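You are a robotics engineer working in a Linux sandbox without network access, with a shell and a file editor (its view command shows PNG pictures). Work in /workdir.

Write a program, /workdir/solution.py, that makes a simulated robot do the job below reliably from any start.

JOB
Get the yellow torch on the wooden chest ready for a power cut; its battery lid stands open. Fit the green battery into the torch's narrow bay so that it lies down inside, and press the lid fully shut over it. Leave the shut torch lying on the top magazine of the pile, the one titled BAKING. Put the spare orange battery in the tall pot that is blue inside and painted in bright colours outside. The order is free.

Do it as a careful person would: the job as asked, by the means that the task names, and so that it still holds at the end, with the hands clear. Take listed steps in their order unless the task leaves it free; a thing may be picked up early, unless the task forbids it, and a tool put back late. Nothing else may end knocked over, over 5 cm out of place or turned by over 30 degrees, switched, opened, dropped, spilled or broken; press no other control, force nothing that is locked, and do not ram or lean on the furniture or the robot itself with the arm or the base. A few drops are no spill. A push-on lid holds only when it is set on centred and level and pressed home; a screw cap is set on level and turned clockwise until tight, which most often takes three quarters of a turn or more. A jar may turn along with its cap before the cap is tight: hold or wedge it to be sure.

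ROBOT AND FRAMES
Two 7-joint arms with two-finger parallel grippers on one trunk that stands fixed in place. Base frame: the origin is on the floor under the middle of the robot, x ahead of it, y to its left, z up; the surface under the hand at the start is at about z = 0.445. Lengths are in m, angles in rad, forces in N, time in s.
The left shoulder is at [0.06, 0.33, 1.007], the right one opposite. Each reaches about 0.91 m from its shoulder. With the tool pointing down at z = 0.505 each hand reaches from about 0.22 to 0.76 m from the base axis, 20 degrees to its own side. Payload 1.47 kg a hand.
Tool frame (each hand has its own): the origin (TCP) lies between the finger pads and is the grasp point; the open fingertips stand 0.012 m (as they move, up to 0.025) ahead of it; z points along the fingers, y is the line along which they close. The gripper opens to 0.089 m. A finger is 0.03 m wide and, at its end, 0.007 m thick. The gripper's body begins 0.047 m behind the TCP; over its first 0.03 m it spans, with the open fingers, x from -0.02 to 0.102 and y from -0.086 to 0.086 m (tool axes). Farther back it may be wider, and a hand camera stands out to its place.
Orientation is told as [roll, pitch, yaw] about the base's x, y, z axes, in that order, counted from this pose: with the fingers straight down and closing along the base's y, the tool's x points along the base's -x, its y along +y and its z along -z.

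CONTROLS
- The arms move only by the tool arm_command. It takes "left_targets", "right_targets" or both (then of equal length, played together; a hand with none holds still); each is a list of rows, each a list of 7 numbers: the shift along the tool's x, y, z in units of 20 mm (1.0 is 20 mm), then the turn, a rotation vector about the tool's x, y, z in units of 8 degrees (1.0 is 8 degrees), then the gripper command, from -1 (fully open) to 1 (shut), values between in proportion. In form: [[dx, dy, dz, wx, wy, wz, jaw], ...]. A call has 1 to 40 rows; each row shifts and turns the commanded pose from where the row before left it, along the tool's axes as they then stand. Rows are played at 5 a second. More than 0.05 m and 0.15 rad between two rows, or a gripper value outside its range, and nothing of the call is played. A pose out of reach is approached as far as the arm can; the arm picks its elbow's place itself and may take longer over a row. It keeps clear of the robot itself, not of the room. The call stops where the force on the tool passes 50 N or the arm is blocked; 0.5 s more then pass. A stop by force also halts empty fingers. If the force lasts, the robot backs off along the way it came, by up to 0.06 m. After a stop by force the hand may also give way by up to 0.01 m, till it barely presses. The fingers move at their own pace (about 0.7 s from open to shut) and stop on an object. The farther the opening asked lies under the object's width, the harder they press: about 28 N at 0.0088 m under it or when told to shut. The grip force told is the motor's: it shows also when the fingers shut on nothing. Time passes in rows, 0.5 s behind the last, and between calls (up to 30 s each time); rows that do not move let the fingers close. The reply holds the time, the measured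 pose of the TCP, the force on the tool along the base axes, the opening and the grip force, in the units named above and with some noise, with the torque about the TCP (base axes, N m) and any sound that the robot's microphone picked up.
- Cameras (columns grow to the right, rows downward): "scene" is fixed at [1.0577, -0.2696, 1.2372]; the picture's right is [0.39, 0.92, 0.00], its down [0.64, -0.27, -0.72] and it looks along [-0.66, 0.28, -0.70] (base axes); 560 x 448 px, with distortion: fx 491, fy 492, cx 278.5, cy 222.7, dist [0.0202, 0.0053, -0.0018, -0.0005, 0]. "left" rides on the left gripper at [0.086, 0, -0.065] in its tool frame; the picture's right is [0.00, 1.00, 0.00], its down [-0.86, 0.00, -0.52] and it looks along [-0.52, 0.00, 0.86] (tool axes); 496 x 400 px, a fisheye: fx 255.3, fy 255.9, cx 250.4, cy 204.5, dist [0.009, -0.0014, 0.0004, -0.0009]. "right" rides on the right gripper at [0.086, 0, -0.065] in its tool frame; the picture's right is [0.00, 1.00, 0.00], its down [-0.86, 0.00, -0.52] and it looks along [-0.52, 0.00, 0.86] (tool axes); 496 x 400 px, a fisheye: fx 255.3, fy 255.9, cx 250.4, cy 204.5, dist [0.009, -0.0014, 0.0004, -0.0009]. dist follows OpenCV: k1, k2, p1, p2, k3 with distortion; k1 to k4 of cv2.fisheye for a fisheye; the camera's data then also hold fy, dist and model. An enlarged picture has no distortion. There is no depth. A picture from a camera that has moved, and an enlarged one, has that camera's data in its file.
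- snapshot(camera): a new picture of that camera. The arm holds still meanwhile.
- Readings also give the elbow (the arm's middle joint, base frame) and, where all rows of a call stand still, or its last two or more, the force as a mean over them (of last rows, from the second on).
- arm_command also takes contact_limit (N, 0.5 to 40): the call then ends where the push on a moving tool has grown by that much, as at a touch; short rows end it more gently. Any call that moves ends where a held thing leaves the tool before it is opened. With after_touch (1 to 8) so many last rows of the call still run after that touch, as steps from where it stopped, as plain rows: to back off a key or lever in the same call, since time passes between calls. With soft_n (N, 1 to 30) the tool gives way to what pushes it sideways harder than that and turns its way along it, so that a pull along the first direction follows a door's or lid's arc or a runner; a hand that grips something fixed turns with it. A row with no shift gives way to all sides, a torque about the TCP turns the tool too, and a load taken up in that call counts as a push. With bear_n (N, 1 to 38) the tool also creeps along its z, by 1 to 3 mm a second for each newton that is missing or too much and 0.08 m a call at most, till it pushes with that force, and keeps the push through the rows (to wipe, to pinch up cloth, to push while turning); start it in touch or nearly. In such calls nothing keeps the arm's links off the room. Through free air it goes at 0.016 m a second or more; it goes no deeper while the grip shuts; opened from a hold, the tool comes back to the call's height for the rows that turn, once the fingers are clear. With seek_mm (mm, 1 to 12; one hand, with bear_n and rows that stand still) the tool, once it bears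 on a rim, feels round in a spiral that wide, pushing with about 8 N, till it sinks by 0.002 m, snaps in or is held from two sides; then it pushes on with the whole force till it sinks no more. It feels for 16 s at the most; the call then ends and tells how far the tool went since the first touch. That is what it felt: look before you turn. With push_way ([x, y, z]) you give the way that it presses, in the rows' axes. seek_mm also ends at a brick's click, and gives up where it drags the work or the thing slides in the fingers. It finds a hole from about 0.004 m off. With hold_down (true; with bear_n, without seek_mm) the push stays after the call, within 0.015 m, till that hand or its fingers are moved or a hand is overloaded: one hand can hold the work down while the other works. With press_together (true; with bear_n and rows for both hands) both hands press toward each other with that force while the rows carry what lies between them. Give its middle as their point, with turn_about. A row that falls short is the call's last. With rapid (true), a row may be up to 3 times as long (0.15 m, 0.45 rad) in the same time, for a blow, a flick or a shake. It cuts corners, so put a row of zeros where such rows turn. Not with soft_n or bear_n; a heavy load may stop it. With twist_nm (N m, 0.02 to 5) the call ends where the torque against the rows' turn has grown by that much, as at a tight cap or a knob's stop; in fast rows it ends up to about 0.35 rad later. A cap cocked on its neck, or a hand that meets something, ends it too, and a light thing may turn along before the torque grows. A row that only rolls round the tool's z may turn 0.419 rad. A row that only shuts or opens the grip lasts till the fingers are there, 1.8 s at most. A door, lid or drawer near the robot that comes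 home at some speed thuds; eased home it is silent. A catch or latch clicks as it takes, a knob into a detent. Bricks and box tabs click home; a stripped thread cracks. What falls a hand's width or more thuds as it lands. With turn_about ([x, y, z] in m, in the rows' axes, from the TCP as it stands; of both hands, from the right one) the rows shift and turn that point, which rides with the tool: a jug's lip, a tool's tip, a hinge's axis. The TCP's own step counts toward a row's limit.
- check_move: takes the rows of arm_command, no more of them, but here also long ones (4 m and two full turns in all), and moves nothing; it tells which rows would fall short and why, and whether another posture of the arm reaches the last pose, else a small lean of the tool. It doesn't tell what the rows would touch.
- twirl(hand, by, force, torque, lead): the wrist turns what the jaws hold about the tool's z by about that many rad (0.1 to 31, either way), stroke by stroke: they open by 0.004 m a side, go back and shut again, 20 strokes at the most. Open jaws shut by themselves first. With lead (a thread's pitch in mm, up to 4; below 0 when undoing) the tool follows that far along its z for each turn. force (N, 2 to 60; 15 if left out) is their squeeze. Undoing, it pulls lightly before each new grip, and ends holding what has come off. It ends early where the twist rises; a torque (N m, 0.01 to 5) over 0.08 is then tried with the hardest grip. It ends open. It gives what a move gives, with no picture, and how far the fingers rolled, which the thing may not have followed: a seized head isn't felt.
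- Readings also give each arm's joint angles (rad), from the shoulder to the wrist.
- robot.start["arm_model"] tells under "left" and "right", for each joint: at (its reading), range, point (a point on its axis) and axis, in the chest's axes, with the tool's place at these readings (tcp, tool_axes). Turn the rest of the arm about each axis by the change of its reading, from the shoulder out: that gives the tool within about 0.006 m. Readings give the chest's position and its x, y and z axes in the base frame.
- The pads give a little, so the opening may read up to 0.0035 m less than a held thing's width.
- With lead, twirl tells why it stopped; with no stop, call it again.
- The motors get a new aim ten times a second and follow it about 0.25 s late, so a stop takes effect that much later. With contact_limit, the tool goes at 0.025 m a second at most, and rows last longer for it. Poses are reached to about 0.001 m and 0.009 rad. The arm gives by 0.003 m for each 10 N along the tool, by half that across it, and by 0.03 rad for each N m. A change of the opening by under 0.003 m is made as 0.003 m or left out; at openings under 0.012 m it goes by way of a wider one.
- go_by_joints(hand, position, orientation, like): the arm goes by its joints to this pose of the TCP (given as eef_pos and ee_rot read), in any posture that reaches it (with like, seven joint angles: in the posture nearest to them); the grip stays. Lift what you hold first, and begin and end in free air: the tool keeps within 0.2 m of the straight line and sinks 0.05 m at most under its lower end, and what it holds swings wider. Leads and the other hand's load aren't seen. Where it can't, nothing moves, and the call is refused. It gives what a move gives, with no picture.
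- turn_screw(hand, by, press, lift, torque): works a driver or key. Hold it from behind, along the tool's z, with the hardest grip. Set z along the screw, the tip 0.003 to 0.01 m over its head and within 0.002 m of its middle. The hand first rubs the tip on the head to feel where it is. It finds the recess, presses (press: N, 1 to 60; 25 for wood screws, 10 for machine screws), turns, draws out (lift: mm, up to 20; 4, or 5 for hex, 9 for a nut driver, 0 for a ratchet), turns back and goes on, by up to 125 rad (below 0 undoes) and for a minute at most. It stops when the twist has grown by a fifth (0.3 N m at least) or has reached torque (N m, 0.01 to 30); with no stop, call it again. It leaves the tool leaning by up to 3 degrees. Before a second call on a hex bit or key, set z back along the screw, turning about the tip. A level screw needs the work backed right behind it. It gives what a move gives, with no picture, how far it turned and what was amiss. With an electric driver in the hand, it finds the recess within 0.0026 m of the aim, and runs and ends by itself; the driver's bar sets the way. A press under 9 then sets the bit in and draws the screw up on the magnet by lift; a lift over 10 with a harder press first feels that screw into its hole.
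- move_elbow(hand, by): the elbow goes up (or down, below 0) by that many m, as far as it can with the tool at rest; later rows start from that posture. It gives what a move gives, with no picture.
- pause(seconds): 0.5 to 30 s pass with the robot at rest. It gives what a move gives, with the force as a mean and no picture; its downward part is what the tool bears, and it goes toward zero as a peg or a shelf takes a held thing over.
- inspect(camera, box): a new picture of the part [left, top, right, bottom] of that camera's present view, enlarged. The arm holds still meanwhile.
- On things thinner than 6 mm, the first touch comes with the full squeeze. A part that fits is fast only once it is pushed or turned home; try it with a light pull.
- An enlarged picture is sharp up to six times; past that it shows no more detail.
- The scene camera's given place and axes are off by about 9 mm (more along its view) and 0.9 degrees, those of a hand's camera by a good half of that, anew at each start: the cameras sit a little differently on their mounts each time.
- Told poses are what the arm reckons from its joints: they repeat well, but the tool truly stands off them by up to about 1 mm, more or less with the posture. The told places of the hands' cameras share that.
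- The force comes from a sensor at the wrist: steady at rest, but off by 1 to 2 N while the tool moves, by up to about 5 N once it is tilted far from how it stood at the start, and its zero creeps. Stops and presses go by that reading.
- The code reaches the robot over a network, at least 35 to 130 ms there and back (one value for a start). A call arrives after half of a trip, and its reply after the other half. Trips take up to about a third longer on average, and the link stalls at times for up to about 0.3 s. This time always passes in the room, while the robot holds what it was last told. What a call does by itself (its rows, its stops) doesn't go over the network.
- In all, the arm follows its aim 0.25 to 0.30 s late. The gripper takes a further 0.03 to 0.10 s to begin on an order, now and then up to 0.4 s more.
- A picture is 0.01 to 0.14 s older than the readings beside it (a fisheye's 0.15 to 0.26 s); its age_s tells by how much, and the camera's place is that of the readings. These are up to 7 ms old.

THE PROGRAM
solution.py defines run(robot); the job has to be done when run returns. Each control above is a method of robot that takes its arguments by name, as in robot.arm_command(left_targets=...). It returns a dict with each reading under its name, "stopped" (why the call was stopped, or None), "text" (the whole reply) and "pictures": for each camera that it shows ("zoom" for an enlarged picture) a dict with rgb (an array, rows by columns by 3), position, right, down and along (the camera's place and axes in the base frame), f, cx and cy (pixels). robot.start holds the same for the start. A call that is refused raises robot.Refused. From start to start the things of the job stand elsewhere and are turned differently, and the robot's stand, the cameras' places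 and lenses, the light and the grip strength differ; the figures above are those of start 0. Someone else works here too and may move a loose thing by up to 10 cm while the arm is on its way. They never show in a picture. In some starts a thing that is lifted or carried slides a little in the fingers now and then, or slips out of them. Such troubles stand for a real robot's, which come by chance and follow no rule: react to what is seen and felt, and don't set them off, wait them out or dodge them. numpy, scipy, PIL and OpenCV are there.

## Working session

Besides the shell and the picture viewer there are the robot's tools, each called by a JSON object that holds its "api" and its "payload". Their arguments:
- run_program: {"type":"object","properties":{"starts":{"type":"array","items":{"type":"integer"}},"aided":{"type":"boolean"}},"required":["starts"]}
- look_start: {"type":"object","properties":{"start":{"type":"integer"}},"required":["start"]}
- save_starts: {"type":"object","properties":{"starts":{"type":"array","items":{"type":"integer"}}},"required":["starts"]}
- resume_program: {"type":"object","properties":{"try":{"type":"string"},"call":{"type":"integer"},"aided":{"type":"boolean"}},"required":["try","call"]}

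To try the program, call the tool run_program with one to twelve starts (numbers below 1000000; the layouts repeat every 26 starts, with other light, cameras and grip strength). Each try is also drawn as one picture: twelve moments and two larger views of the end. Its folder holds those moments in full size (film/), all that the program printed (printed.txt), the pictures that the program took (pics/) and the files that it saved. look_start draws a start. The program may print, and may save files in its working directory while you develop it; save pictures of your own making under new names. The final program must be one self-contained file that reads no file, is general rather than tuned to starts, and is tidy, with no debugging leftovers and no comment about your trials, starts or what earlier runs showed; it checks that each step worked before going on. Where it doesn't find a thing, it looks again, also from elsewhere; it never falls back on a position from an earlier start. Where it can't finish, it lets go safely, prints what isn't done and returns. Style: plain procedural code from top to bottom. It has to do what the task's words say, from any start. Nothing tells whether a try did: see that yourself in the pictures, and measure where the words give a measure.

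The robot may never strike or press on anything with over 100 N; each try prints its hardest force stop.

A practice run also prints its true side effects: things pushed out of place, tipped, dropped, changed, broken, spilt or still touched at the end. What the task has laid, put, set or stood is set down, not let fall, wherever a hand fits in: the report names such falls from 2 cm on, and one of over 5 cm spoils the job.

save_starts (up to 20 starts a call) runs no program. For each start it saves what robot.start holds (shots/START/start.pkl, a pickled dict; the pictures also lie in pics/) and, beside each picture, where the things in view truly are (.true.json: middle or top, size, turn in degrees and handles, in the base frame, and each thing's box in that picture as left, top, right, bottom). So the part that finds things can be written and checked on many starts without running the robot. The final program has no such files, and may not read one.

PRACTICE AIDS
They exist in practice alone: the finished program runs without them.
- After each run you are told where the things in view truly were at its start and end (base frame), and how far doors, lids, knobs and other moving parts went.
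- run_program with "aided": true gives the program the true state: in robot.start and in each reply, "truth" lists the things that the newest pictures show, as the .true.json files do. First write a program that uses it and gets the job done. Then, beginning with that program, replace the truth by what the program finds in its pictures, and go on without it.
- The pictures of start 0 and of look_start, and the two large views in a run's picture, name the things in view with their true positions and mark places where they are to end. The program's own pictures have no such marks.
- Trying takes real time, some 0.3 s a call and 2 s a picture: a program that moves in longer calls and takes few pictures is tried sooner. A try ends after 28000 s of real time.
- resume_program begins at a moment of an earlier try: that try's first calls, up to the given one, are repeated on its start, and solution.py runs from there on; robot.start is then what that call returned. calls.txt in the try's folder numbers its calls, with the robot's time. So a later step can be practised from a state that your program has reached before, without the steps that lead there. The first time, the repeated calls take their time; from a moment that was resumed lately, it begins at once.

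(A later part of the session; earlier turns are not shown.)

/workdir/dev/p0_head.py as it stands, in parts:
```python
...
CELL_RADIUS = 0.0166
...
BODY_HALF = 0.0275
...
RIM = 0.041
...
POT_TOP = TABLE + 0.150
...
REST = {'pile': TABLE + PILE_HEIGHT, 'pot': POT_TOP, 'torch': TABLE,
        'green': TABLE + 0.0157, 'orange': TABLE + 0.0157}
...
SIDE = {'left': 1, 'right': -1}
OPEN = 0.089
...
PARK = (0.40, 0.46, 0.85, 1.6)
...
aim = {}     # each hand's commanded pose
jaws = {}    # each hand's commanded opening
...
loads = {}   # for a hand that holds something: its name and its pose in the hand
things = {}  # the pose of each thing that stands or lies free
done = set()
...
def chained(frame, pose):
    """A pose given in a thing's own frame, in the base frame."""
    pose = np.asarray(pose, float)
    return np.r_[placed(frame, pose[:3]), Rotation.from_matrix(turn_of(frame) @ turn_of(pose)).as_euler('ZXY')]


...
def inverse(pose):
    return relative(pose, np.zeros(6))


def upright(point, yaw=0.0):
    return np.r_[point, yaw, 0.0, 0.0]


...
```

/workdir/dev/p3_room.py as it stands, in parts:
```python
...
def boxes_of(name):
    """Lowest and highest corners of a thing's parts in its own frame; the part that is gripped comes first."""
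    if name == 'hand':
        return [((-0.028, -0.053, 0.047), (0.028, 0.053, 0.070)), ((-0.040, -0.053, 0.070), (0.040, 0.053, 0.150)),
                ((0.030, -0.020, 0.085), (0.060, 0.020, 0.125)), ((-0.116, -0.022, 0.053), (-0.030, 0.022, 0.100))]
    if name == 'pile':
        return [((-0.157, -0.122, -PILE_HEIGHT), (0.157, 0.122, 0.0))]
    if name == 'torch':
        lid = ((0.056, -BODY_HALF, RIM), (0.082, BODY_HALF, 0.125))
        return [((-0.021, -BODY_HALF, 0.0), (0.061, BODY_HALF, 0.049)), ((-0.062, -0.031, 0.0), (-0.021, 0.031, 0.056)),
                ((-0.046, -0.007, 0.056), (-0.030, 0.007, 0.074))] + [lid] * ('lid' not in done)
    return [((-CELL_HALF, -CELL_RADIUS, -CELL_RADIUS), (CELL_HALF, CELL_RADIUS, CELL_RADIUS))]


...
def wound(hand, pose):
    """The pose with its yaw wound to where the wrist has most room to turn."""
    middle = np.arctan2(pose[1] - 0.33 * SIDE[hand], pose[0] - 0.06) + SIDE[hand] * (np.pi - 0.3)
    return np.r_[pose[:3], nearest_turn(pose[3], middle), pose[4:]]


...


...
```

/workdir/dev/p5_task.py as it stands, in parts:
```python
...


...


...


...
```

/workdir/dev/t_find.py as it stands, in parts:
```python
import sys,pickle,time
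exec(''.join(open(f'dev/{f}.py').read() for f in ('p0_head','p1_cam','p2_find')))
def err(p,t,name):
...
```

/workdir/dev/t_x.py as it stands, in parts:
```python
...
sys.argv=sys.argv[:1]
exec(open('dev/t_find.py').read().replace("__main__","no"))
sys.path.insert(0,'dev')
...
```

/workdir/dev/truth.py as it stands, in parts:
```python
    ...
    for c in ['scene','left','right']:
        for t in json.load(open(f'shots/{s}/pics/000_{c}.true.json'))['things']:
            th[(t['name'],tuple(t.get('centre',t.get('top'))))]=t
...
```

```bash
def rows_through(hand, poses, step, turn):
    """Rows that lead from the hand's aim through the poses in straight lines."""
    rows, flip = [], np.array([-1, 1, -1])
    for start, end in zip([aim[hand]] + poses, poses):
        count = int(max(np.linalg.norm(end[:3] - start[:3]) / step, np.linalg.norm(end[3:] - start[3:]) / turn)) + 1
        stops = np.linspace(start, end, count + 1)
        for here, there in zip(stops, stops[1:]):
            spin = Rotation.from_matrix(turn_of(here).T @ turn_of(there)).as_rotvec()
            rows.append([*(flip * within(here, there[:3]) / 0.02).tolist(), *(flip * spin / np.radians(8)).tolist(),
                         float(1 - 2 * jaws[hand] / OPEN)])
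    return rows


def can_follow(robot, hand, poses):
    try:
        return 'every row' in robot.check_move(**{hand + '_targets': rows_through(hand, poses, 1.0, 1.5)})['text']
    except robot.Refused:
        return False


def play(robot, hand, poses, step, **options):
    """Send the hand through the poses; False if it was stopped on the way."""
    rows = rows_through(hand, poses, step, 0.13)
    for first in range(0, len(rows), 40):
        now.update(robot.arm_command(**{hand + '_targets': rows[first:first + 40]}, **options))
        if now['stopped']:
            aim[hand] = measured(hand)
            return False
    aim[hand] = poses[-1]
    return True


def unwound(hand, pose):
    """The pose with its yaw wound nearest to the hand's present one."""
    return np.r_[pose[:3], nearest_turn(pose[3], aim[hand][3]), pose[4:]]


def check_load(hand):
    """Give up the step if what the hand held is no longer between its fingers."""
    if hand in loads and now[hand + '_opening'] < 0.024:
        name = loads.pop(hand)[0]
        raise RuntimeError(f'the {name} slipped out of the fingers')


def follow(robot, hand, poses, step=0.04):
    """Move through free air."""
    arrived = play(robot, hand, poses, step)
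    if not arrived:
        reason = now['stopped']
        now.update(robot.pause(seconds=1.0))
    check_load(hand)
    if not arrived:
        raise RuntimeError(f'the {hand} hand was stopped: {reason}')
    miss = apart(aim[hand], measured(hand))
    if miss > 0.002:
        aim[hand] = measured(hand)
    if miss > 0.012:
        raise RuntimeError(f'the {hand} hand fell short')


def move(robot, hand, pose, step=0.04):
    follow(robot, hand, [unwound(hand, pose)], step)


def settle(robot, hand, pose):
    """Move to a pose and take out what the arm lags behind it."""
    move(robot, hand, pose, 0.02)
    for _ in range(2):
        lag = np.r_[pose[:3] - measured(hand)[:3], 0, 0, 0]
        if np.linalg.norm(lag[:2]) > 0.0006:
            play(robot, hand, [aim[hand] + lag], 0.02)


def feel_down(robot, hand, height, force, step=0.004):
    """Lower the hand towards a height; True if it met that force on the way."""
    arrived = play(robot, hand, [at_height(aim[hand], height)], step, contact_limit=force)
    if not arrived and hand in loads:
        now.update(robot.pause(seconds=0.6))
    check_load(hand)
    return not arrived


def set_jaws(robot, hand, opening):
    jaws[hand] = opening
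    play(robot, hand, [aim[hand]], 0.01)


def rise(robot, hand, height=HIGH):
    if aim[hand][2] < height:
        move(robot, hand, at_height(aim[hand], height))


def travel(robot, hand, pose):
    """Go to a pose by a way that leads over everything."""
    pose = wound(hand, pose)
    start = at_height(aim[hand], max(aim[hand][2], HIGH))
    end = at_height(pose, max(pose[2], HIGH))
    middle = np.r_[0.48, 0.1 * SIDE[hand], 0.75, (start[3] + end[3]) / 2, 0.0, 0.0]
    for way in ([start, end, pose], [start, middle, end, pose]):
        if can_follow(robot, hand, way):
            return follow(robot, hand, way)
    raise RuntimeError(f'the {hand} hand finds no way')


def on_side(hand, place):
    """A level pose (x, y, z, yaw) of the left hand, mirrored for the right one."""
    return upright(place[:3], place[3]) * [1, SIDE[hand], 1, SIDE[hand], 1, 1]


def park(robot, hand):
    pose = on_side(hand, PARK)
    if apart(aim[hand], pose) > 0.02:
        travel(robot, hand, pose)


def make_way(robot, hand):
    """Park the other hand."""
    park(robot, 'left' if hand == 'right' else 'right')
EOF
cat > dev/p4_look.py <<'EOF'


# ---------------------------------------------------------------- looking

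def take_picture(robot, hand):
    """A picture from the hand at rest, with what of the hand and its load stands in front of the room."""
    now.update(robot.pause(seconds=0.6))
    check_load(hand)
    pose = measured(hand)
    in_front = [placed(pose, points_in([box])) for box in finger_boxes(now[hand + '_opening'])]
    if hand in loads:
        name, in_hand = loads[hand]
        in_front += [placed(chained(pose, in_hand), points_in([box])) for box in boxes_of(name)]
    return dict(robot.snapshot(camera=hand)['pictures'][hand], in_front=in_front)


def look(robot, hand):
    return with_colours(remounted(take_picture(robot, hand), mounts[hand]))


def enlarge(robot, hand, view, point, radius):
    """An enlarged picture of what lies within a radius of a point in the hand's present view."""
    height, width = view['rgb'].shape[:2]
    half = int(np.clip(view['f'] * radius / np.linalg.norm(point - view['position']), 40, 120))
    column, row = (int(np.clip(value, half, size - half)) for value, size in zip(project(view, point), (width, height)))
    picture = robot.inspect(camera=hand, box=[column - half, row - half, column + half, row + half])
    return with_colours(remounted(picture['pictures']['zoom'], mounts[hand]))


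def survey(robot, hand, shift=0.0):
    """Views of the chest from four sides; the first survey also finds how the hand's camera is mounted."""
    make_way(robot, hand)
    rise(robot, hand)
    jaws[hand] = OPEN
    pictures = []
    for place in SURVEY:
        travel(robot, hand, on_side(hand, np.add(place, [0.0, shift, 0.0, 0.0])))
        pictures.append(take_picture(robot, hand))
    if hand not in mounts:
        mount, agreeing = find_mount(pictures)
        if agreeing < 100:
            raise RuntimeError(f'the views of the {hand} camera do not agree')
        mounts[hand] = mount
    return [with_colours(remounted(picture, mounts[hand])) for picture in pictures]


def note_things(names, views):
    """Note the pose of those of the things that the views show, and return the others."""
    missing = []
    for name in names:
        pose, score = search(name, views)
        if score < SEEN and name not in ('pile', 'pot'):
            pose, score = search(name, views, on_pile=True)
        if score >= (0.5 if name == 'pile' else SEEN):
            things[name] = pose
        else:
            missing.append(name)
    return missing


def find(robot, names):
    """Survey the chest, from more places if need be, until the things are found."""
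    views = []
    for hand, shift in (('right', 0.0), ('left', 0.0), ('right', 0.1), ('right', -0.1)):
        views += survey(robot, hand, shift)
        names = note_things(names, views)
        if not names:
            return
    raise RuntimeError('cannot see: ' + ', '.join(names))


def need(robot, *names):
    """Make sure that the places of these things are known."""
    missing = [name for name in names if name not in things]
    if missing:
        find(robot, missing)


def confirm(view, name, tolerance):
    """Find a thing anew in a view from above it; give up the step if it is no longer where it was."""
    believed = things.pop(name)
    if name != 'pot':
        note_things(['pot'], [view])
    if note_things([name], [view]):
        raise RuntimeError(f'the {name} is not where it was')
    if apart(believed, things[name]) > tolerance:
        raise RuntimeError(f'the {name} has moved')


def fit_cell(view, guess, doubt):
    """A battery's exact pose from the stripes on its label, or None."""
    for shift in (0.0, 0.005, -0.005):
        start = chained(guess, [shift, 0, 0, 0, 0, 0])
        pose, share = fit_edges(view, cell_edges(view, start), start, np.array(doubt))
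        if share > 0.75:
            return pose
    return None


def fit_bay(view, guess, last=1.0):
    """The torch's exact pose from the rim of its bay, seen up to a station along it."""
    for shift in (0.0, 0.005, -0.005):
        start = chained(guess, [shift, 0, 0, 0, 0, 0])
        pose, share = fit_edges(view, bay_edges(last), start, np.array([0.004, 0.004, 0.002, 0.05, 0.0, 0.0]))
        if share > 0.75:
            return pose
    raise RuntimeError('cannot make out the bay')
EOF
cat > dev/p5_task.py <<'EOF'


# ---------------------------------------------------------------- carrying

def grip_widths(name):
    """A thing's width between the fingers, and the opening with which they come down round it."""
    return (2 * BODY_HALF, 0.080) if name == 'torch' else (2 * CELL_RADIUS - 0.001, 0.050)


def grips_on(name, turns):
    """Ways to take a thing, the most upright first: the thing's pose in the hand, and the hand's pose."""
    width = grip_widths(name)[0]
    stations, pivot, room = ([0.008, 0.0], 0.025, 0.022) if name == 'torch' else ([0.0], 0.0, 0.0135)
    ways = lattice(stations, turns, np.radians([0, 5, -5, 10, -10, 14, -14]), np.radians([0, 6, -6, 12, -12, 22, -22]))
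    for station, turn, roll, pitch in ways[np.argsort(np.abs(ways[:, 2:]) @ [1.0, 1.1], kind='stable')]:
        depth = min(0.011 + pivot / 6, room - (width / 2 + 0.009) * abs(np.sin(roll)) - 0.015 * abs(np.sin(pitch)))
        grip = chained(np.array([station, 0, pivot, turn, 0, pitch]), [0, 0, fingertip(width) - depth, 0, 0, 0])
        if depth > 0.004:
            yield inverse(grip), chained(np.array([0, pivot * np.sin(roll), 0, 0, roll, 0]), grip)


def plan_carry(robot, name, hands, goals, turns=(0.0, np.pi), into=None):
    """A hand and grip that take a thing to one of the goals: (hand, pose in the hand, grip, goal), or None."""
    width, opening = grip_widths(name)
    points = hand_points(opening)
    checks = 0
    for margin in (0.012, 0.005):
        for in_hand, grip in grips_on(name, turns):
            start = chained(things[name], grip)
            for hand in hands:
                if not workable(hand, start, points, [name], margin):
                    continue
                if name == 'torch' and clearance(shaft(start), points_in(boxes_of('hand'))) < 0.005:
                    continue
                start = wound(hand, start)
                ends = [(wound(hand, chained(goal, inverse(in_hand))), goal) for goal in goals]
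                ends.sort(key=lambda option: abs(option[0][3] - start[3]))
                for end, goal in ends:
                    if checks < 20 and workable(hand, end, points, [name, into], margin):
                        checks += 1
                        make_way(robot, hand)
                        way = [at_height(aim[hand], max(aim[hand][2], HIGH)), at_height(start, HIGH), start,
                               at_height(start, HIGH), at_height(end, HIGH), end]
                        if can_follow(robot, hand, way):
                            return hand, in_hand, grip, goal
                        break
    return None


def pick_up(robot, hand, name, in_hand, grip):
    """Look at a thing from high up and from close by, take it and lift it clear of its ground."""
    width, opening = grip_widths(name)
    rise(robot, hand)
    jaws[hand] = OPEN
    travel(robot, hand, at_height(chained(things[name], grip), HIGH))
    confirm(look(robot, hand), name, 0.012)

    jaws[hand] = opening
    pose = chained(things[name], grip)
    move(robot, hand, at_height(pose, pose[2] + (0.085 if name == 'torch' else 0.06)))
    view = look(robot, hand)
    confirm(view, name, 0.008)
    if name != 'torch':
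        close = enlarge(robot, hand, view, things[name][:3], 0.045)
        exact = fit_cell(close, things[name], [0.004, 0.004, 0.0005, 0.1, 0.0, 0.0])
        if exact is None:
            raise RuntimeError(f'cannot make out the label of the {name} battery')
        things[name] = at_height(exact, things[name][2])

    pose = chained(things[name], grip)
    move(robot, hand, at_height(pose, aim[hand][2] - 0.015))
    if feel_down(robot, hand, pose[2], 5.0):
        things.pop(name)
        raise RuntimeError(f'the fingers met something beside the {name}')
    set_jaws(robot, hand, 0.0)
    if abs(now[hand + '_opening'] - width) > 0.004:
        things.pop(name)
        raise RuntimeError(f'the fingers did not close on the {name}')
    things.pop(name)
    loads[hand] = (name, in_hand)
    move(robot, hand, at_height(pose, pose[2] + 0.025), 0.008)


def carry_low(robot, hand, end):
    """Carry the load to above a pose, as low as the things in between allow."""
    end = wound(hand, end)
    name, in_hand = loads[hand]
    points = hand_points(grip_widths(name)[0], loads[hand])
    sideways = np.array([end[1] - aim[hand][1], aim[hand][0] - end[0], 0, 0, 0, 0])
    sideways /= max(np.linalg.norm(sideways), 1e-6)
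    for height in np.arange(max(aim[hand][2], end[2] + 0.02), 0.73, 0.015):
        first, last = at_height(aim[hand], height), at_height(end, height)
        margin = min(0.018, 0.9 * clearance([first, last], points))
        for bend in (0.0, 0.07, -0.07, 0.14, -0.14):
            way = [first, (first + last) / 2 + bend * sideways, last]
            poses = [*np.linspace(*way[:2], 14), *np.linspace(*way[1:], 14)]
            if clearance(poses, points) > margin > 0.003 and can_follow(robot, hand, way):
                return follow(robot, hand, way, 0.03)
    raise RuntimeError(f'no free way to carry the {name}')


def let_go(robot, hand, opening):
    """Open the fingers and draw the hand straight up."""
    loads.pop(hand, None)
    set_jaws(robot, hand, opening)
    move(robot, hand, at_height(aim[hand], aim[hand][2] + 0.04), 0.01)
    rise(robot, hand)


def put_down(robot, hand, goal):
    """Carry the load to its goal, lower it until it rests there and let go."""
    name, in_hand = loads[hand]
    end = chained(goal, inverse(in_hand))
    carry_low(robot, hand, end)
    move(robot, hand, at_height(end, end[2] + 0.02), 0.02)
    if not feel_down(robot, hand, end[2] - 0.012, 6.0, 0.002):
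        raise RuntimeError(f'nothing to set the {name} on')
    let_go(robot, hand, grip_widths(name)[1])
    things[name] = goal


def turned(point):
    """Level poses at a point, turned every way."""
    return [upright(point, yaw) for yaw in np.arange(12) * np.pi / 6]


def free_spots(name, near):
    """Points of the chest's middle, nearest first, where a thing can lie well apart from all others."""
    spots = lattice(np.arange(0.38, 0.67, 0.02), np.arange(-0.28, 0.17, 0.02), [REST[name]])
    room = 0.11 if name == 'torch' else 0.075
    for spot in spots[np.argsort(np.linalg.norm(spots[:, :2] - near, axis=1))]:
        if clearance([upright(spot)], np.array([[0, 0, 0.02], [0, 0, 0.12]]), [name]) > room:
            yield spot


def relay(robot, name, suits):
    """Move a thing to a free spot where it lies as suits the next step."""
    for spot in free_spots(name, [0.49, -0.06]):
        goals = [goal for goal in turned(spot) if suits(goal)]
        plan = goals and plan_carry(robot, name, ['right', 'left'], goals)
        if plan:
            hand, in_hand, grip, goal = plan
            pick_up(robot, hand, name, in_hand, grip)
            return put_down(robot, hand, goal)
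    raise RuntimeError(f'no way to move the {name}')


def carry_or_relay(robot, name, hands, goals, turns=(0.0, np.pi), into=None):
    """Pick a thing up for one of the goals, first moving it to a better place if need be; (hand, goal)."""
    plan = plan_carry(robot, name, hands, goals, turns, into)
    if plan is None:
        grip = next(grips_on(name, [0.0]))[1]
        points = hand_points(grip_widths(name)[1])
        takers = [hand for hand in hands if in_reach(hand, chained(goals[0], grip))]
        relay(robot, name, lambda goal: any(workable(hand, chained(goal, grip), points, [name], 0.02)
                                            for hand in takers))
        plan = plan_carry(robot, name, hands, goals, turns, into)
    if plan is None:
        raise RuntimeError(f'no way to take the {name}')
    hand, in_hand, grip, goal = plan
    pick_up(robot, hand, name, in_hand, grip)
    return hand, goal


# ---------------------------------------------------------------- the steps of the job

def survey_chest(robot):
    """Learn how both hand cameras sit and where everything is."""
    views = survey(robot, 'left') + survey(robot, 'right')
    missing = note_things(list(REST), views)
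    if missing:
        find(robot, missing)


def pot_holds_orange(robot, hand):
    """Look straight down into the pot for the orange label."""
    pot = things['pot']
    jaws[hand] = OPEN
    move(robot, hand, chained(upright([pot[0], pot[1], HIGH], aim[hand][3]), [0.06, 0, 0, 0, 0, 0]))
    view = look(robot, hand)
    confirm(view, 'pot', 0.02)
    floor = placed(at_height(things['pot'], TABLE + 0.03), lattice(*[np.linspace(-0.02, 0.02, 21)] * 2, [0.0]))
    red, _, blue = np.float32(sample(view['rgb'], view, floor[None])[0]).T
    return np.mean(red > 1.5 * blue + 10) > 0.08


def pot_orange(robot):
    """Lower the orange battery into the pot as far as the hand goes, and let it go there."""
    need(robot, 'pot', 'orange')
    depth = POT_TOP - 0.039
    hand, goal = carry_or_relay(robot, 'orange', ['right', 'left'], turned([*things['pot'][:2], depth]), into='pot')
    yaw = chained(goal, inverse(loads[hand][1]))[3]
    travel(robot, hand, upright([*things['pot'][:2], HIGH + 0.02], yaw))
    confirm(look(robot, hand), 'pot', 0.012)
    move(robot, hand, upright([*things['pot'][:2], POT_TOP + 0.05], yaw))
    if feel_down(robot, hand, POT_TOP - 0.026, 3.0) and aim[hand][2] > POT_TOP - 0.015:
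        raise RuntimeError('the hand met the rim of the pot')
    let_go(robot, hand, 0.038)
    if not pot_holds_orange(robot, hand):
        raise RuntimeError('the orange battery is not in the pot')


def over_bay(torch, height, station=BAY_MIDDLE):
    """The level pose at a station along the torch and a height over its underside."""
    return chained(torch, [station, 0, height, 0, 0, 0])


def lid_sweep(torch):
    """Hand poses in which the shut fingers sweep the lid from behind its open place to nearly shut."""
    edges = [on_lid(LID_OPEN, 0.056, 0.025)] + [on_lid(angle, 0.056, 0.008) for angle in np.radians(range(100, 15, -12))]
    return [chained(torch, upright(edge + [0.015, 0, fingertip(0.0)])) for edge in edges]


def hands_at(torch):
    """The hands that have reach and room to fit the battery and shut the lid with the torch lying so."""
    poses = [over_bay(torch, 0.05), lid_sweep(torch)[0], over_bay(torch, 0.07, 0.0)]
    points = hand_points(0.04)
    return [hand for hand in ('right', 'left') if all(workable(hand, pose, points, ['torch'], 0.012) for pose in poses)]


def hands_for_torch(robot):
    """The hands that can work on the torch, which is first moved if none can."""
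    need(robot, 'torch')
    if not hands_at(things['torch']):
        relay(robot, 'torch', hands_at)
    return hands_at(things['torch'])


def set_in_bay(robot):
    """Set the green battery, plus end to the hinge, into the mouth of the bay."""
    need(robot, 'torch', 'green')
    hands = hands_for_torch(robot)
    mouth = RIM + CELL_RADIUS
    hand, _ = carry_or_relay(robot, 'green', hands, [over_bay(things['torch'], mouth - 0.005)], [0.0], 'torch')

    def holding(torch, height):
        return chained(over_bay(torch, height), inverse(loads[hand][1]))

    travel(robot, hand, at_height(holding(things['torch'], mouth), HIGH))
    view = look(robot, hand)
    confirm(view, 'torch', 0.012)
    torch = things['torch']
    for height, last in ((mouth + 0.085, 0.03), (mouth + 0.03, 0.002)):
        move(robot, hand, holding(torch, height), 0.02)
        view = look(robot, hand)
        cell = chained(measured(hand), loads[hand][1])
        close = enlarge(robot, hand, view, (cell[:3] + over_bay(torch, RIM, -0.01)[:3]) / 2, 0.06)
        cell = fit_cell(close, cell, [0.004, 0.001, 0.002, 0.01, 0.0, 0.08])
        if cell is None:
            raise RuntimeError('the green battery has shifted in the fingers')
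        loads[hand] = ('green', relative(measured(hand), cell))
        torch = fit_bay(close, torch, last)
    things['torch'] = at_height(torch, things['torch'][2])

    settle(robot, hand, holding(torch, mouth + 0.004))
    feel_down(robot, hand, things['torch'][2] + RIM + fingertip(2 * CELL_RADIUS), 12.0, 0.002)
    let_go(robot, hand, 0.042)


def press(robot, hand, lowest, is_home):
    """Press down with the shut fingers, a little at a time, until is_home() or the force grows too great."""
    feel_down(robot, hand, lowest, 4.0, 0.003)
    while not is_home():
        if push_on(hand) > 42 or measured(hand)[2] < lowest:
            return False
        step = 0.002 if push_on(hand) < 22 else 0.001
        if not play(robot, hand, [at_height(aim[hand], aim[hand][2] - step)], step):
            return is_home()
    return True


def come_over_torch(robot):
    """Bring a hand over the torch and find the torch anew; the hand and its view."""
    hand = hands_for_torch(robot)[0]
    make_way(robot, hand)
    rise(robot, hand)
    jaws[hand] = OPEN
    travel(robot, hand, at_height(over_bay(things['torch'], 0.0, 0.035), HIGH - 0.02))
    view = look(robot, hand)
    confirm(view, 'torch', 0.02)
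    return hand, view


def push_home(robot):
    """Push the battery down until it lies on the bay's floor."""
    hand, view = come_over_torch(robot)
    torch = things['torch']
    close = enlarge(robot, hand, view, over_bay(torch, RIM)[:3], 0.06)
    seat = torch[2] + 0.0376 + fingertip(0.0)
    set_jaws(robot, hand, 0.0)
    move(robot, hand, at_height(over_bay(torch, 0.0), seat + 0.048))
    home = press(robot, hand, seat - 0.006, lambda: measured(hand)[2] < seat + 0.001 and push_on(hand) > 15)
    rise(robot, hand, HIGH - 0.02)
    if not home:
        raise RuntimeError('the green battery does not go down into the bay')


def shut_lid(robot):
    """Sweep the lid down and press on its tab until it clicks."""
    hand, view = come_over_torch(robot)
    sweep = [unwound(hand, pose) for pose in lid_sweep(things['torch'])]
    set_jaws(robot, hand, 0.0)
    follow(robot, hand, [at_height(sweep[0], aim[hand][2]), sweep[0]], 0.02)
    swept = play(robot, hand, sweep[1:], 0.005, contact_limit=12.0)
    rise(robot, hand, HIGH - 0.02)
    if not swept:
        raise RuntimeError('the lid does not come down')

    hand, view = come_over_torch(robot)
    torch = things['torch']
    tab = torch[2] + 0.055 + fingertip(0.0)
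    set_jaws(robot, hand, 0.0)
    move(robot, hand, at_height(over_bay(torch, 0.0, 0.001), tab + 0.035))
    clicked = press(robot, hand, tab - 0.012, lambda: 'click' in now['text'])
    rise(robot, hand, HIGH - 0.02)
    if not clicked:
        raise RuntimeError('the lid does not click shut')


def lay_torch(robot):
    """Lay the shut torch on the middle of the top magazine."""
    need(robot, 'pile', 'torch')
    hand, goal = carry_or_relay(robot, 'torch', ['left', 'right'], turned(things['pile'][:3]), into='pile')
    put_down(robot, hand, goal)
    jaws[hand] = OPEN
    move(robot, hand, at_height(aim[hand], HIGH + 0.04))
    view = look(robot, hand)
    note_things(['pile'], [view])
    confirm(view, 'torch', 0.04)
    if not over_pile(things['torch'][:3], -0.06):
        raise RuntimeError('the torch is not on the middle of the magazine')


def clear_hands(robot):
    """Set down what a hand still holds, open the fingers and raise the hands."""
    for hand in SIDE:
        if hand in loads:
            rise(robot, hand)
            name = loads[hand][0]
            pose = chained(aim[hand], loads[hand][1])
            for spot in free_spots(name, pose[:2]):
                for goal in turned(spot):
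                    goal[3] += pose[3]
                    if hand in loads and workable(hand, chained(goal, inverse(loads[hand][1])), hand_points(OPEN), []):
                        put_down(robot, hand, goal)
        elif aim[hand][2] < HIGH:
            let_go(robot, hand, OPEN if jaws[hand] == 0 and now[hand + '_opening'] > 0.01 else jaws[hand])


def attempt(robot, step):
    """Try a step until it works, clearing the hands after each setback; False if it never does."""
    for _ in range(8):
        try:
            clear_hands(robot)
            step(robot)
            return True
        except (RuntimeError, robot.Refused) as setback:
            print(f'{step.__name__}: {setback}')
    return False


def run(robot):
    for state in (mounts, loads, things, done):
        state.clear()
    now.update(robot.start)
    for hand in SIDE:
        aim[hand], jaws[hand] = measured(hand), OPEN

    attempt(robot, survey_chest)
    if attempt(robot, pot_orange):
        done.add('orange')
    if attempt(robot, set_in_bay) and attempt(robot, push_home):
        done.add('green')
    if 'green' in done and attempt(robot, shut_lid):
        done.add('lid')
    if 'lid' in done and attempt(robot, lay_torch):
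        done.add('torch')
    attempt(robot, lambda robot: [park(robot, hand) for hand in SIDE])
    print('done:', sorted(done))
EOF
cat > dev/wrap.py <<'EOF'


# ================= DEV WRAPPER =================
import time as _time, pickle as _pickle, traceback as _tb
_F = open('log.txt', 'w')
_T = {}
_VIEWS = []
_STOP = globals().get('_STOP')
def _log(*a):
    print('%6.1f' % now.get('clock', 0), *a, file=_F, flush=True)
def _f(p): return '[' + ' '.join('%.1f' % (v * 1000) for v in p[:3]) + ' | ' + ' '.join('%.1f' % np.degrees(v) for v in p[3:]) + ']'
def _truth(name, pose):
    key = {'pile': 'magazine', 'pot': 'painted pot', 'torch': 'torch'}.get(name, 'rechargeable battery')
    c = [t for t in _T.get('all', []) if t['name'] == key]
    if not c: return ''
    t = max(c, key=lambda t: t['centre'][2]) if name == 'pile' else min(c, key=lambda t: np.linalg.norm(pose[:2] - t['centre'][:2]))
    a = np.radians(t['yaw'] + 90); d = pose[:3] - t['centre']
    z = d[2] + (0.028 if name == 'torch' else 0)
    return 'err(%.1f %.1f %.1f | %.1f) tilt %s' % (d[:2] @ [np.cos(a), np.sin(a)] * 1e3, d[:2] @ [-np.sin(a), np.cos(a)] * 1e3, z * 1e3, np.degrees(nearest_turn(pose[3] - a, 0)), t.get('tilt'))
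def _state():
    o = []
    for t in _T.get('all', []):
        if t['name'] in ('torch', 'rechargeable battery', 'painted pot'): o.append('%s%s/%s/%s' % (t['name'][0], t['centre'], t['yaw'], t.get('tilt')))
        if t['name'].startswith('battery lid'): o.append('lid %s' % t['now'])
    return ' '.join(o)
class _Robot:
    def __init__(s, r): s.r = r; s.start = r.start; s.Refused = r.Refused; s.n = 0
    def __getattr__(s, k):
        f = getattr(s.r, k)
        def call(**kw):
            s.n += 1
            try: r = f(**kw)
            except s.r.Refused as e:
                _log('REFUSED', k, e); raise
            if 'truth' in r and k in ('snapshot', 'inspect'):
                _T['all'] = r['truth']
                if k == 'snapshot': _log('   #%d truth' % s.n, _state())
            if k in ('snapshot', 'inspect') and 'truth' not in r: _log('   #%d' % s.n, k)
            if k == 'check_move' and 'every row' not in r['text']: _log('   #%d check:' % s.n, r['text'][:300].replace('\n', ' '))
            if k == 'arm_command':
                h = 'left' if 'left_targets' in kw else 'right'
                now.update(r)
                heard = [l for l in r['text'].split('\n') if 'heard' in l]
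                _log('   #%d %s n%d' % (s.n, h[0], len(kw[h + '_targets'])), _f(measured(h)), 'F', r[h + '_ft_force'], 'w', r[h + '_opening'], str(r['stopped'] or '')[:90], *heard)
            return r
        return call
def _wrap(name, after):
    f = globals()[name]
    def g(*a, **k):
        t = _time.process_time(); r = f(*a, **k); after(r, _time.process_time() - t, *a, **k); return r
    g.__name__ = name
    globals()[name] = g
_wrap('search', lambda r, t, name, views, on_pile=False: _log('  search', name, len(views), 'pile' * on_pile, '%.2f' % r[1], _f(r[0]), _truth(name, r[0]), '%.1fs' % t))
_wrap('fit_edges', lambda r, t, view, edges, guess, *a: _log('  fit', edges[0][0], '%.2f' % r[1], _f(r[0]), 'change', _f(relative(guess, r[0])), _truth('green' if edges[0][0] == 'pale' else 'torch', r[0])))
_wrap('find_mount', lambda r, t, *a: _log('  mount', _f(r[0]), r[1]))
_wrap('plan_carry', lambda r, t, robot, name, *a, **k: _log('  plan', name, r and (r[0], _f(r[2]), _f(r[3])), '%.1fs' % t))
def _keep(r, t, robot, hand, *a):
    _VIEWS.append(dict(cam={k: v for k, v in r.items() if k not in ('maps', 'stacks')}, hand=hand, pose=measured(hand), truth=_T.get('all'), things=dict(things), loads=dict(loads), call=robot.n, clock=now['clock'], done=set(done)))
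_wrap('look', _keep); _wrap('enlarge', _keep)
_print = print
def _step(name):
    f = globals()[name]
    def g(*a, **k):
        _log('==', name, *[x for x in a[1:3] if isinstance(x, str)])
        try: return f(*a, **k)
        except RuntimeError as e:
            _log('!!', name, e); raise
    g.__name__ = name
    globals()[name] = g
for _n in _STEPS: _step(_n)
_run = run
def run(robot):
    try: _run(_Robot(robot))
    finally: _pickle.dump(dict(views=_VIEWS, mounts=dict(mounts)), open('views.pkl', 'wb'))
EOF
cat > dev/build.py <<'EOF'
import sys,re
parts=['p0_head','p1_cam','p2_find','p3_room','p4_look','p5_task']
s=''.join(open(f'/workdir/dev/{p}.py').read() for p in parts)
if len(sys.argv)>1:
    t=open('/workdir/dev/p5_task.py').read()
    steps=[n for n in re.findall(r'^def (\w+)\(robot',t,re.M) if n not in('run','attempt','plan_carry','clear_hands')]+['find']
    s+='\n_STEPS=%r\n'%steps+open('/workdir/dev/wrap.py').read()
    for extra in sys.argv[2:]: s+='\n'+open(f'/workdir/dev/{extra}.py').read()
open('/workdir/solution.py','w').write(s)
compile(s,'solution.py','exec')
print(len(s.split('\n')),'lines')
EOF
python dev/build.py dev; python -m pyflakes solution.py 2>&1 | head
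```

```text
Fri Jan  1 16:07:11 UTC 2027
1224 lines
python3.13: No module named pyflakes
```

```bash
cd /workdir && cat > dev/t_plan.py <<'EOF'
import sys,json,time
exec(''.join(open(f'dev/{f}.py').read() for f in ('p0_head','p1_cam','p2_find','p3_room','p4_look','p5_task')))
def f(p): return '[' + ' '.join('%.0f' % (v * 1000) for v in p[:3]) + '|' + ' '.join('%.0f' % np.degrees(v) for v in p[3:]) + ']'
can_follow=lambda *a: True
make_way=lambda *a: None
def layout(s):
    th={}
    for c in ['scene','left','right']:
        for t in json.load(open(f'shots/{s}/pics/000_{c}.true.json'))['things']: th[(t['name'],tuple(t.get('centre',t.get('top'))))]=t
    T={}
    b=['green','orange']
    for t in th.values():
        n={'magazine':'pile','painted pot':'pot','torch':'torch'}.get(t['name'])
        if t['name']=='rechargeable battery': n=b.pop()
        if n=='pile' and t['centre'][2]<.478: continue
        if n: T[n]=upright([*t['centre'][:2],REST[n]],np.radians(t['yaw']+90))
    return T
out=[]
def pick_up(robot,hand,name,in_hand,grip):
    p=chained(things.pop(name),grip); loads[hand]=(name,in_hand); aim[hand]=wound(hand,p+[0,0,.025,0,0,0])
    out.append(f'{name}:{hand[0]} tilt({np.degrees(p[4]):.0f},{np.degrees(p[5]):.0f})')
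def follow(robot,hand,way,step=0): out.append('z%.0f b%.0f'%(way[0][2]*1e3,1e3*np.linalg.norm((way[0]+way[2])[:2]/2-way[1][:2]))); aim[hand]=way[-1]
def put_down(robot,hand,goal):
    name,in_hand=loads[hand]; carry_low(robot,hand,chained(goal,inverse(in_hand))); loads.pop(hand); things[name]=goal; out.append('->'+f(goal))
def sim(T):
    things.clear(); things.update(T); done.clear(); loads.clear(); out.clear(); t=time.time()
    for h in SIDE: aim[h]=on_side(h,PARK); jaws[h]=OPEN
    try:
        h,g=carry_or_relay(None,'orange',['right','left'],turned([*things['pot'][:2],POT_TOP-.039]),into='pot'); loads.clear()
        hs=hands_for_torch(None)
        h,g=carry_or_relay(None,'green',hs,[over_bay(things['torch'],RIM+CELL_RADIUS-.005)],[0.],'torch'); loads.clear()
        done.add('lid')
        h,g=carry_or_relay(None,'torch',['left','right'],turned(things['pile'][:3]),into='pile'); put_down(None,h,g)
    except RuntimeError as e: out.append('FAIL '+str(e))
    return ' '.join(out)+' %.0fs'%(time.time()-t)
if __name__=='__main__':
  for s in range(13):
    T=layout(s); print(s,sim(T))
    T['green'],T['orange']=T['orange'],T['green']; print(s,sim(T))
EOF
python dev/t_plan.py; nproc
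```

```text
0 orange:r tilt(14,0) green:r tilt(0,0) torch:l tilt(0,0) z534 b0 ->[519 294 482|0 0 0] 0s
0 orange:r tilt(0,0) green:r tilt(14,0) torch:l tilt(0,0) z534 b0 ->[519 294 482|0 0 0] 0s
1 orange:r tilt(0,0) green:l tilt(0,0) torch:l tilt(0,0) z534 b0 ->[435 355 482|180 0 0] 0s
1 orange:l tilt(0,0) green:r tilt(0,0) torch:l tilt(0,0) z534 b0 ->[435 355 482|180 0 0] 0s
2 orange:r tilt(0,0) torch:r tilt(14,-6) z504 b0 ->[440 -40 445|210 0 0] green:r tilt(0,0) torch:l tilt(0,0) z534 b0 ->[435 198 482|210 0 0] 1s
2 orange:r tilt(0,0) torch:r tilt(14,-6) z504 b0 ->[480 -60 445|210 0 0] green:r tilt(0,0) torch:l tilt(0,0) z534 b0 ->[435 198 482|210 0 0] 1s
3 orange:r tilt(0,0) green:r tilt(-14,6) torch:l tilt(0,0) z534 b0 ->[535 364 482|180 0 0] 0s
3 orange:r tilt(-14,6) green:r tilt(0,0) torch:l tilt(0,0) z534 b0 ->[535 364 482|180 0 0] 0s
4 orange:r tilt(-10,-0) green:r tilt(0,0) torch:l tilt(0,0) z534 b0 ->[524 294 482|240 0 0] 0s
4 orange:r tilt(0,0) green:r tilt(0,0) torch:l tilt(0,0) z534 b0 ->[524 294 482|240 0 0] 0s
5 orange:r tilt(0,0) green:r tilt(0,0) torch:l tilt(0,0) z534 b0 ->[545 194 482|30 0 0] 0s
5 orange:r tilt(0,0) green:r tilt(0,0) torch:l tilt(0,0) z534 b0 ->[545 194 482|30 0 0] 0s
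6 orange:r tilt(0,0) green:r tilt(0,0) torch:l tilt(0,0) z534 b0 ->[477 244 482|0 0 0] 0s
6 orange:r tilt(0,0) green:r tilt(0,0) torch:l tilt(0,0) z534 b0 ->[477 244 482|0 0 0] 0s
7 orange:r tilt(5,6) green:r tilt(0,0) torch:l tilt(0,0) z534 b0 ->[535 305 482|120 0 0] 0s
7 orange:r tilt(0,0) green:r tilt(5,6) torch:l tilt(0,0) z534 b0 ->[535 305 482|120 0 0] 0s
8 orange:r tilt(0,0) torch:r tilt(14,-6) z504 b70 ->[540 -100 445|270 0 0] green:r tilt(10,0) torch:l tilt(0,0) z534 b70 ->[485 265 482|270 0 0] 0s
8 orange:r tilt(10,0) torch:r tilt(14,-6) z504 b0 ->[560 -60 445|270 0 0] green:r tilt(0,-6) torch:l tilt(0,0) z534 b0 ->[485 265 482|270 0 0] 0s
9 orange:r tilt(10,-0) green:r tilt(0,0) torch:r tilt(0,0) z534 b0 ->[447 194 482|180 0 0] 0s
9 orange:r tilt(0,0) green:r tilt(10,-0) torch:r tilt(0,0) z534 b0 ->[447 194 482|180 0 0] 0s
10 orange:r tilt(5,0) torch:r tilt(-14,-6) z504 b0 ->[560 -80 445|0 0 0] green:r tilt(-10,6) z637 b0 ->[400 -40 461|240 0 0] green:r tilt(0,0) torch:l tilt(-5,0) z534 b0 ->[535 166 482|0 0 0] 1s
10 orange:r tilt(-14,6) torch:r tilt(-14,-6) z504 b0 ->[560 -80 445|0 0 0] green:r tilt(0,0) z604 b70 ->[400 -40 461|240 0 0] green:r tilt(0,0) torch:l tilt(-5,0) z534 b0 ->[535 166 482|0 0 0] 2s
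11 orange:r tilt(0,0) green:r tilt(0,0) torch:l tilt(0,0) z534 b70 ->[369 194 482|60 0 0] 0s
11 orange:r tilt(0,0) green:r tilt(0,0) torch:l tilt(0,0) z534 b70 ->[369 194 482|60 0 0] 0s
12 orange:r tilt(0,0) green:r tilt(0,0) torch:l tilt(0,0) z534 b0 ->[485 358 482|90 0 0] 0s
12 orange:r tilt(0,0) green:r tilt(0,0) torch:l tilt(0,0) z534 b0 ->[485 358 482|90 0 0] 0s
2
```

```bash
cd /workdir && python - <<'EOF'
p='dev/p3_room.py'
s=open(p).read()
s=s.replace('''        lid = ((0.056, -BODY_HALF, RIM), (0.082, BODY_HALF, 0.125))
''','''        lid = [((0.057, -BODY_HALF, RIM), (0.074, BODY_HALF, 0.095)),
               ((0.067, -BODY_HALF, 0.095), (0.086, BODY_HALF, 0.125))]
''').replace("+ [lid] * ('lid' not in done)","+ lid * ('lid' not in done)").replace("< 0.637","< 0.640")
open(p,'w').write(s)
p='dev/p5_task.py'
s=open(p).read()
s=s.replace("for spot in free_spots(name, [0.49, -0.06]):","for spot in free_spots(name, [0.49, -0.06] if name == 'torch' else things[name][:2]):")
open(p,'w').write(s)
EOF
python dev/t_plan.py | awk 'NR%2==1 || /->.*->/' ; python dev/build.py dev
```

```text
0 orange:r tilt(-5,22) green:r tilt(0,0) torch:l tilt(0,0) z534 b0 ->[519 294 482|0 0 0] 0s
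1 orange:r tilt(0,0) green:l tilt(0,0) torch:l tilt(0,0) z534 b0 ->[435 355 482|180 0 0] 0s
2 orange:r tilt(0,0) torch:r tilt(0,0) z502 b0 ->[440 -40 445|210 0 0] green:r tilt(0,0) torch:l tilt(0,0) z534 b0 ->[435 198 482|210 0 0] 0s
2 orange:r tilt(0,0) torch:r tilt(0,0) z502 b0 ->[480 -60 445|210 0 0] green:r tilt(0,0) torch:l tilt(0,0) z534 b0 ->[435 198 482|210 0 0] 0s
3 orange:r tilt(0,0) green:r tilt(-14,6) torch:l tilt(0,0) z534 b0 ->[535 364 482|180 0 0] 0s
4 orange:r tilt(-10,-0) green:r tilt(0,0) torch:l tilt(0,0) z534 b0 ->[524 294 482|240 0 0] 0s
5 orange:r tilt(0,0) green:r tilt(0,0) torch:l tilt(0,0) z534 b0 ->[545 194 482|30 0 0] 0s
6 orange:r tilt(0,0) green:r tilt(0,0) torch:l tilt(0,0) z534 b0 ->[477 244 482|0 0 0] 0s
7 orange:r tilt(5,6) green:r tilt(0,0) torch:l tilt(0,0) z534 b0 ->[535 305 482|120 0 0] 0s
8 orange:r tilt(0,0) torch:r tilt(14,0) z503 b70 ->[540 -100 445|270 0 0] green:r tilt(10,0) torch:l tilt(0,0) z534 b70 ->[485 265 482|270 0 0] 0s
8 orange:l tilt(0,-6) torch:r tilt(14,0) z503 b0 ->[560 -60 445|270 0 0] green:r tilt(5,-6) torch:l tilt(0,0) z534 b0 ->[485 265 482|270 0 0] 0s
9 orange:r tilt(5,-0) green:r tilt(0,0) torch:r tilt(0,0) z534 b0 ->[447 194 482|180 0 0] 0s
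10 orange:r tilt(5,0) torch:r tilt(-14,0) z503 b0 ->[560 -80 445|0 0 0] green:r tilt(-14,0) z502 b0 ->[660 -200 461|330 0 0] green:r tilt(0,0) torch:l tilt(0,0) z534 b0 ->[535 166 482|0 0 0] 0s
10 orange:r tilt(-14,0) torch:r tilt(-14,0) z503 b0 ->[560 -80 445|0 0 0] green:r tilt(5,0) z499 b0 ->[560 -220 461|300 0 0] green:r tilt(0,0) torch:l tilt(0,0) z534 b0 ->[535 166 482|0 0 0] 1s
11 orange:r tilt(0,0) green:r tilt(0,0) torch:l tilt(0,0) z534 b70 ->[369 194 482|60 0 0] 0s
12 orange:r tilt(0,0) green:r tilt(0,0) torch:l tilt(0,0) z534 b0 ->[485 358 482|90 0 0] 0s
1225 lines
```

{"api": "run_program", "payload": {"starts": [0,6], "aided": true}}

```text
start 0: the program ran to its end; ended at 207 s after 167 calls; force stops 23, the hardest at 75 N; side effects: cell is still touched; painted pot is still touched; picture: runs/010_start0/film.png
truly, at the start (base frame, m): rechargeable battery middle [0.69, -0.061, 0.461], turned -134.0 degrees; battery bay of the torch top [0.489, 0.041, 0.45], turned -114.0 degrees; battery lid of the torch middle [0.534, 0.021, 0.532], turned to 100.0 degrees (shut 0.0, open 100.0); torch middle [0.471, 0.049, 0.473], turned -114.0 degrees; magazine middle [0.519, 0.294, 0.479], turned 91.0 degrees; rechargeable battery middle [0.596, -0.106, 0.461], turned 64.0 degrees; painted pot middle [0.458, -0.235, 0.52], turned 95.0 degrees; magazine middle [0.519, 0.289, 0.471], turned 98.0 degrees; magazine middle [0.519, 0.287, 0.464], turned 90.0 degrees; magazine middle [0.519, 0.294, 0.456], turned 96.0 degrees; torch switch middle [0.436, 0.065, 0.51], turned to -0.0 degrees (shut 0.0, open 50.0); magazine middle [0.519, 0.29, 0.449], turned 94.0 degrees; chest lid middle [0.54, 0.24, 0.428], turned to -0.0 degrees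 (shut 0.0, open 98.0)
truly, at the end (base frame, m): rechargeable battery middle [0.69, -0.061, 0.461], turned -134.0 degrees; battery bay of the torch top [0.489, 0.041, 0.45], turned -114.0 degrees; battery lid of the torch middle [0.534, 0.021, 0.532], turned to 100.0 degrees (shut 0.0, open 100.0); torch middle [0.471, 0.049, 0.473], turned -114.0 degrees; magazine middle [0.519, 0.294, 0.479], turned 91.0 degrees; rechargeable battery middle [0.463, -0.241, 0.546], turned 56.0 degrees; painted pot middle [0.466, -0.242, 0.52], turned 91.0 degrees; torch switch middle [0.436, 0.065, 0.51], turned to -0.0 degrees (shut 0.0, open 50.0); tv remote power key middle [0.416, 0.55, 0.466], slid to -0.0 (shut 0.0, open 0.002); tv remote channel up key middle [0.452, 0.55, 0.466], slid to -0.0 (shut 0.0, open 0.002); tv remote mute key middle [0.486, 0.55, 0.466], slid to -0.0 (shut 0.0, open 0.002); tv remote middle [0.504, 0.55, 0.455], turned 90.0 degrees; disc player remote play key middle [0.436, 0.64, 0.466], slid to -0.0 (shut 0.0, open 0.002); disc player remote stop key middle [0.472, 0.64, 0.466], slid to -0.0 (shut 0.0, open 0.002); magazine middle [0.519, 0.289, 0.471], turned 98.0 degrees; disc player remote eject key middle [0.506, 0.64, 0.466], slid to -0.0 (shut 0.0, open 0.002)
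truly, parts that move: battery lid of the torch turns from 0 (shut) to 100 (open) degrees: 100 at the start, 100 to 100 on the way, 100 at the end; torch switch turns from 0 (shut) to 50 (open) degrees: -0 at the start, -0 to -0 on the way, -0 at the end; chest lid turns from 0 (shut) to 98 (open) degrees: -0 at the start, -0 to -0 on the way, -0 at the end; tv remote channel up key slides from 0 (shut) to 2 (open) mm: -0 at the start, -0 to -0 on the way, -0 at the end; tv remote mute key slides from 0 (shut) to 2 (open) mm: -0 at the start, -0 to -0 on the way, -0 at the end; tv remote power key slides from 0 (shut) to 2 (open) mm: -0 at the start, -0 to -0 on the way, -0 at the end; disc player remote play key slides from 0 (shut) to 2 (open) mm: -0 at the start, -0 to -0 on the way, -0 at the end; disc player remote stop key slides from 0 (shut) to 2 (open) mm: -0 at the start, -0 to -0 on the way, -0 at the end
mit at 69 N (the readings are from after the stop); the commanded pose is now the measured one
set_in_bay: the right hand was stopped: stopped in row 8 (right hand): the force on the tool passed its limit at 60 N (the readings are from after the stop); the commanded pose is now the measured one
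set_in_bay: the right hand was stopped: stopped in row 7 (right hand): the force on the tool passed its limit at 50 N (the readings are from after the stop); the commanded pose is now the measured one
set_in_bay: the right hand was stopped: stopped in row 8 (right hand): the force on the tool passed its limit at 68 N (the readings are from after the stop); the commanded pose is now the measured one
set_in_bay: the right hand was stopped: stopped in row 7 (right hand): the force on the tool passed its limit at 50 N (the readings are from after the stop); the commanded pose is now the measured one
<lambda>: the right hand was stopped: stopped in row 7 (right hand): the force on the tool passed its limit at 50 N (the readings are from after the stop); the commanded pose is now the measured one
<lambda>: the right hand was stopped: stopped in row 8 (right hand): the force on the tool passed its limit at 70 N (the readings are from after the stop); the commanded pose is now the measured one
<lambda>: the right hand was stopped: stopped in row 8 (right hand): the force on the tool passed its limit at 62 N (the readings are from after the stop); the commanded pose is now the measured one
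<lambda>: the right hand was stopped: stopped in row 8 (right hand): the force on the tool passed its limit at 64 N (the readings are from after the stop); the commanded pose is now the measured one
<lambda>: the right hand was stopped: stopped in row 8 (right hand): the force on the tool passed its limit at 74 N (the readings are from after the stop); the commanded pose is now the measured one
<lambda>: the right hand was stopped: stopped in row 8 (right hand): the force on the tool passed its limit at 60 N (the readings are from after the stop); the commanded pose is now the measured one
<lambda>: the right hand was stopped: stopped in row 7 (right hand): the force on the tool passed its limit at 50 N (the readings are from after the stop); the commanded pose is now the measured one
<lambda>: the right hand was stopped: stopped in row 8 (right hand): the force on the tool passed its limit at 67 N (the readings are from after the stop); the commanded pose is now the measured one
done: []

start 6: the program ran to its end; ended at 618 s after 448 calls; force stops 0; side effects: none; picture: runs/010_start6/film.png
truly, at the start (base frame, m): rechargeable battery middle [0.541, -0.237, 0.461], turned 82.0 degrees; battery bay of the torch top [0.386, 0.003, 0.45], turned -121.0 degrees; battery lid of the torch middle [0.428, -0.022, 0.532], turned to 100.0 degrees (shut 0.0, open 100.0); torch middle [0.369, 0.013, 0.473], turned -121.0 degrees; magazine middle [0.477, 0.244, 0.479], turned 91.0 degrees; rechargeable battery middle [0.512, -0.103, 0.461], turned 23.0 degrees; painted pot middle [0.335, -0.163, 0.52], turned 121.0 degrees; magazine middle [0.477, 0.239, 0.471], turned 98.0 degrees; magazine middle [0.477, 0.237, 0.464], turned 90.0 degrees
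truly, at the end (base frame, m): rechargeable battery middle [0.553, 0.023, 0.475], turned 162.0 degrees; battery bay of the torch top [0.386, 0.003, 0.45], turned -121.0 degrees; battery lid of the torch middle [0.428, -0.022, 0.532], turned to 100.0 degrees (shut 0.0, open 100.0); torch middle [0.369, 0.013, 0.473], turned -121.0 degrees; magazine middle [0.477, 0.244, 0.479], turned 91.0 degrees; rechargeable battery middle [0.334, -0.163, 0.465], turned 30.0 degrees; painted pot middle [0.335, -0.163, 0.52], turned 121.0 degrees; tv remote channel up key middle [0.41, 0.5, 0.466], slid to -0.0 (shut 0.0, open 0.002); tv remote power key middle [0.374, 0.5, 0.466], slid to -0.0 (shut 0.0, open 0.002); tv remote mute key middle [0.444, 0.5, 0.466], slid to -0.0 (shut 0.0, open 0.002); tv remote middle [0.462, 0.5, 0.455], turned 90.0 degrees; magazine middle [0.477, 0.239, 0.471], turned 98.0 degrees
truly, parts that move: battery lid of the torch turns from 0 (shut) to 100 (open) degrees: 100 at the start, 100 to 100 on the way, 100 at the end; torch switch turns from 0 (shut) to 50 (open) degrees: -0 at the start, -0 to -0 on the way, -0 at the end; chest lid turns from 0 (shut) to 98 (open) degrees: -0 at the start, -0 to -0 on the way, -0 at the end; tv remote mute key slides from 0 (shut) to 2 (open) mm: -0 at the start, -0 to -0 on the way, -0 at the end; tv remote channel up key slides from 0 (shut) to 2 (open) mm: -0 at the start, -0 to -0 on the way, -0 at the end; tv remote power key slides from 0 (shut) to 2 (open) mm: -0 at the start, -0 to -0 on the way, -0 at the end; disc player remote eject key slides from 0 (shut) to 2 (open) mm: -0 at the start, -0 to -0 on the way, -0 at the end; disc player remote play key slides from 0 (shut) to 2 (open) mm: -0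 at the start, -0 to -0 on the way, -0 at the end
set_in_bay: the green battery has shifted in the fingers
set_in_bay: the green battery has shifted in the fingers
set_in_bay: the green slipped out of the fingers
set_in_bay: the green slipped out of the fingers
set_in_bay: cannot see: green
set_in_bay: cannot see: green
set_in_bay: cannot see: green
set_in_bay: cannot see: green
done: ['orange']
```

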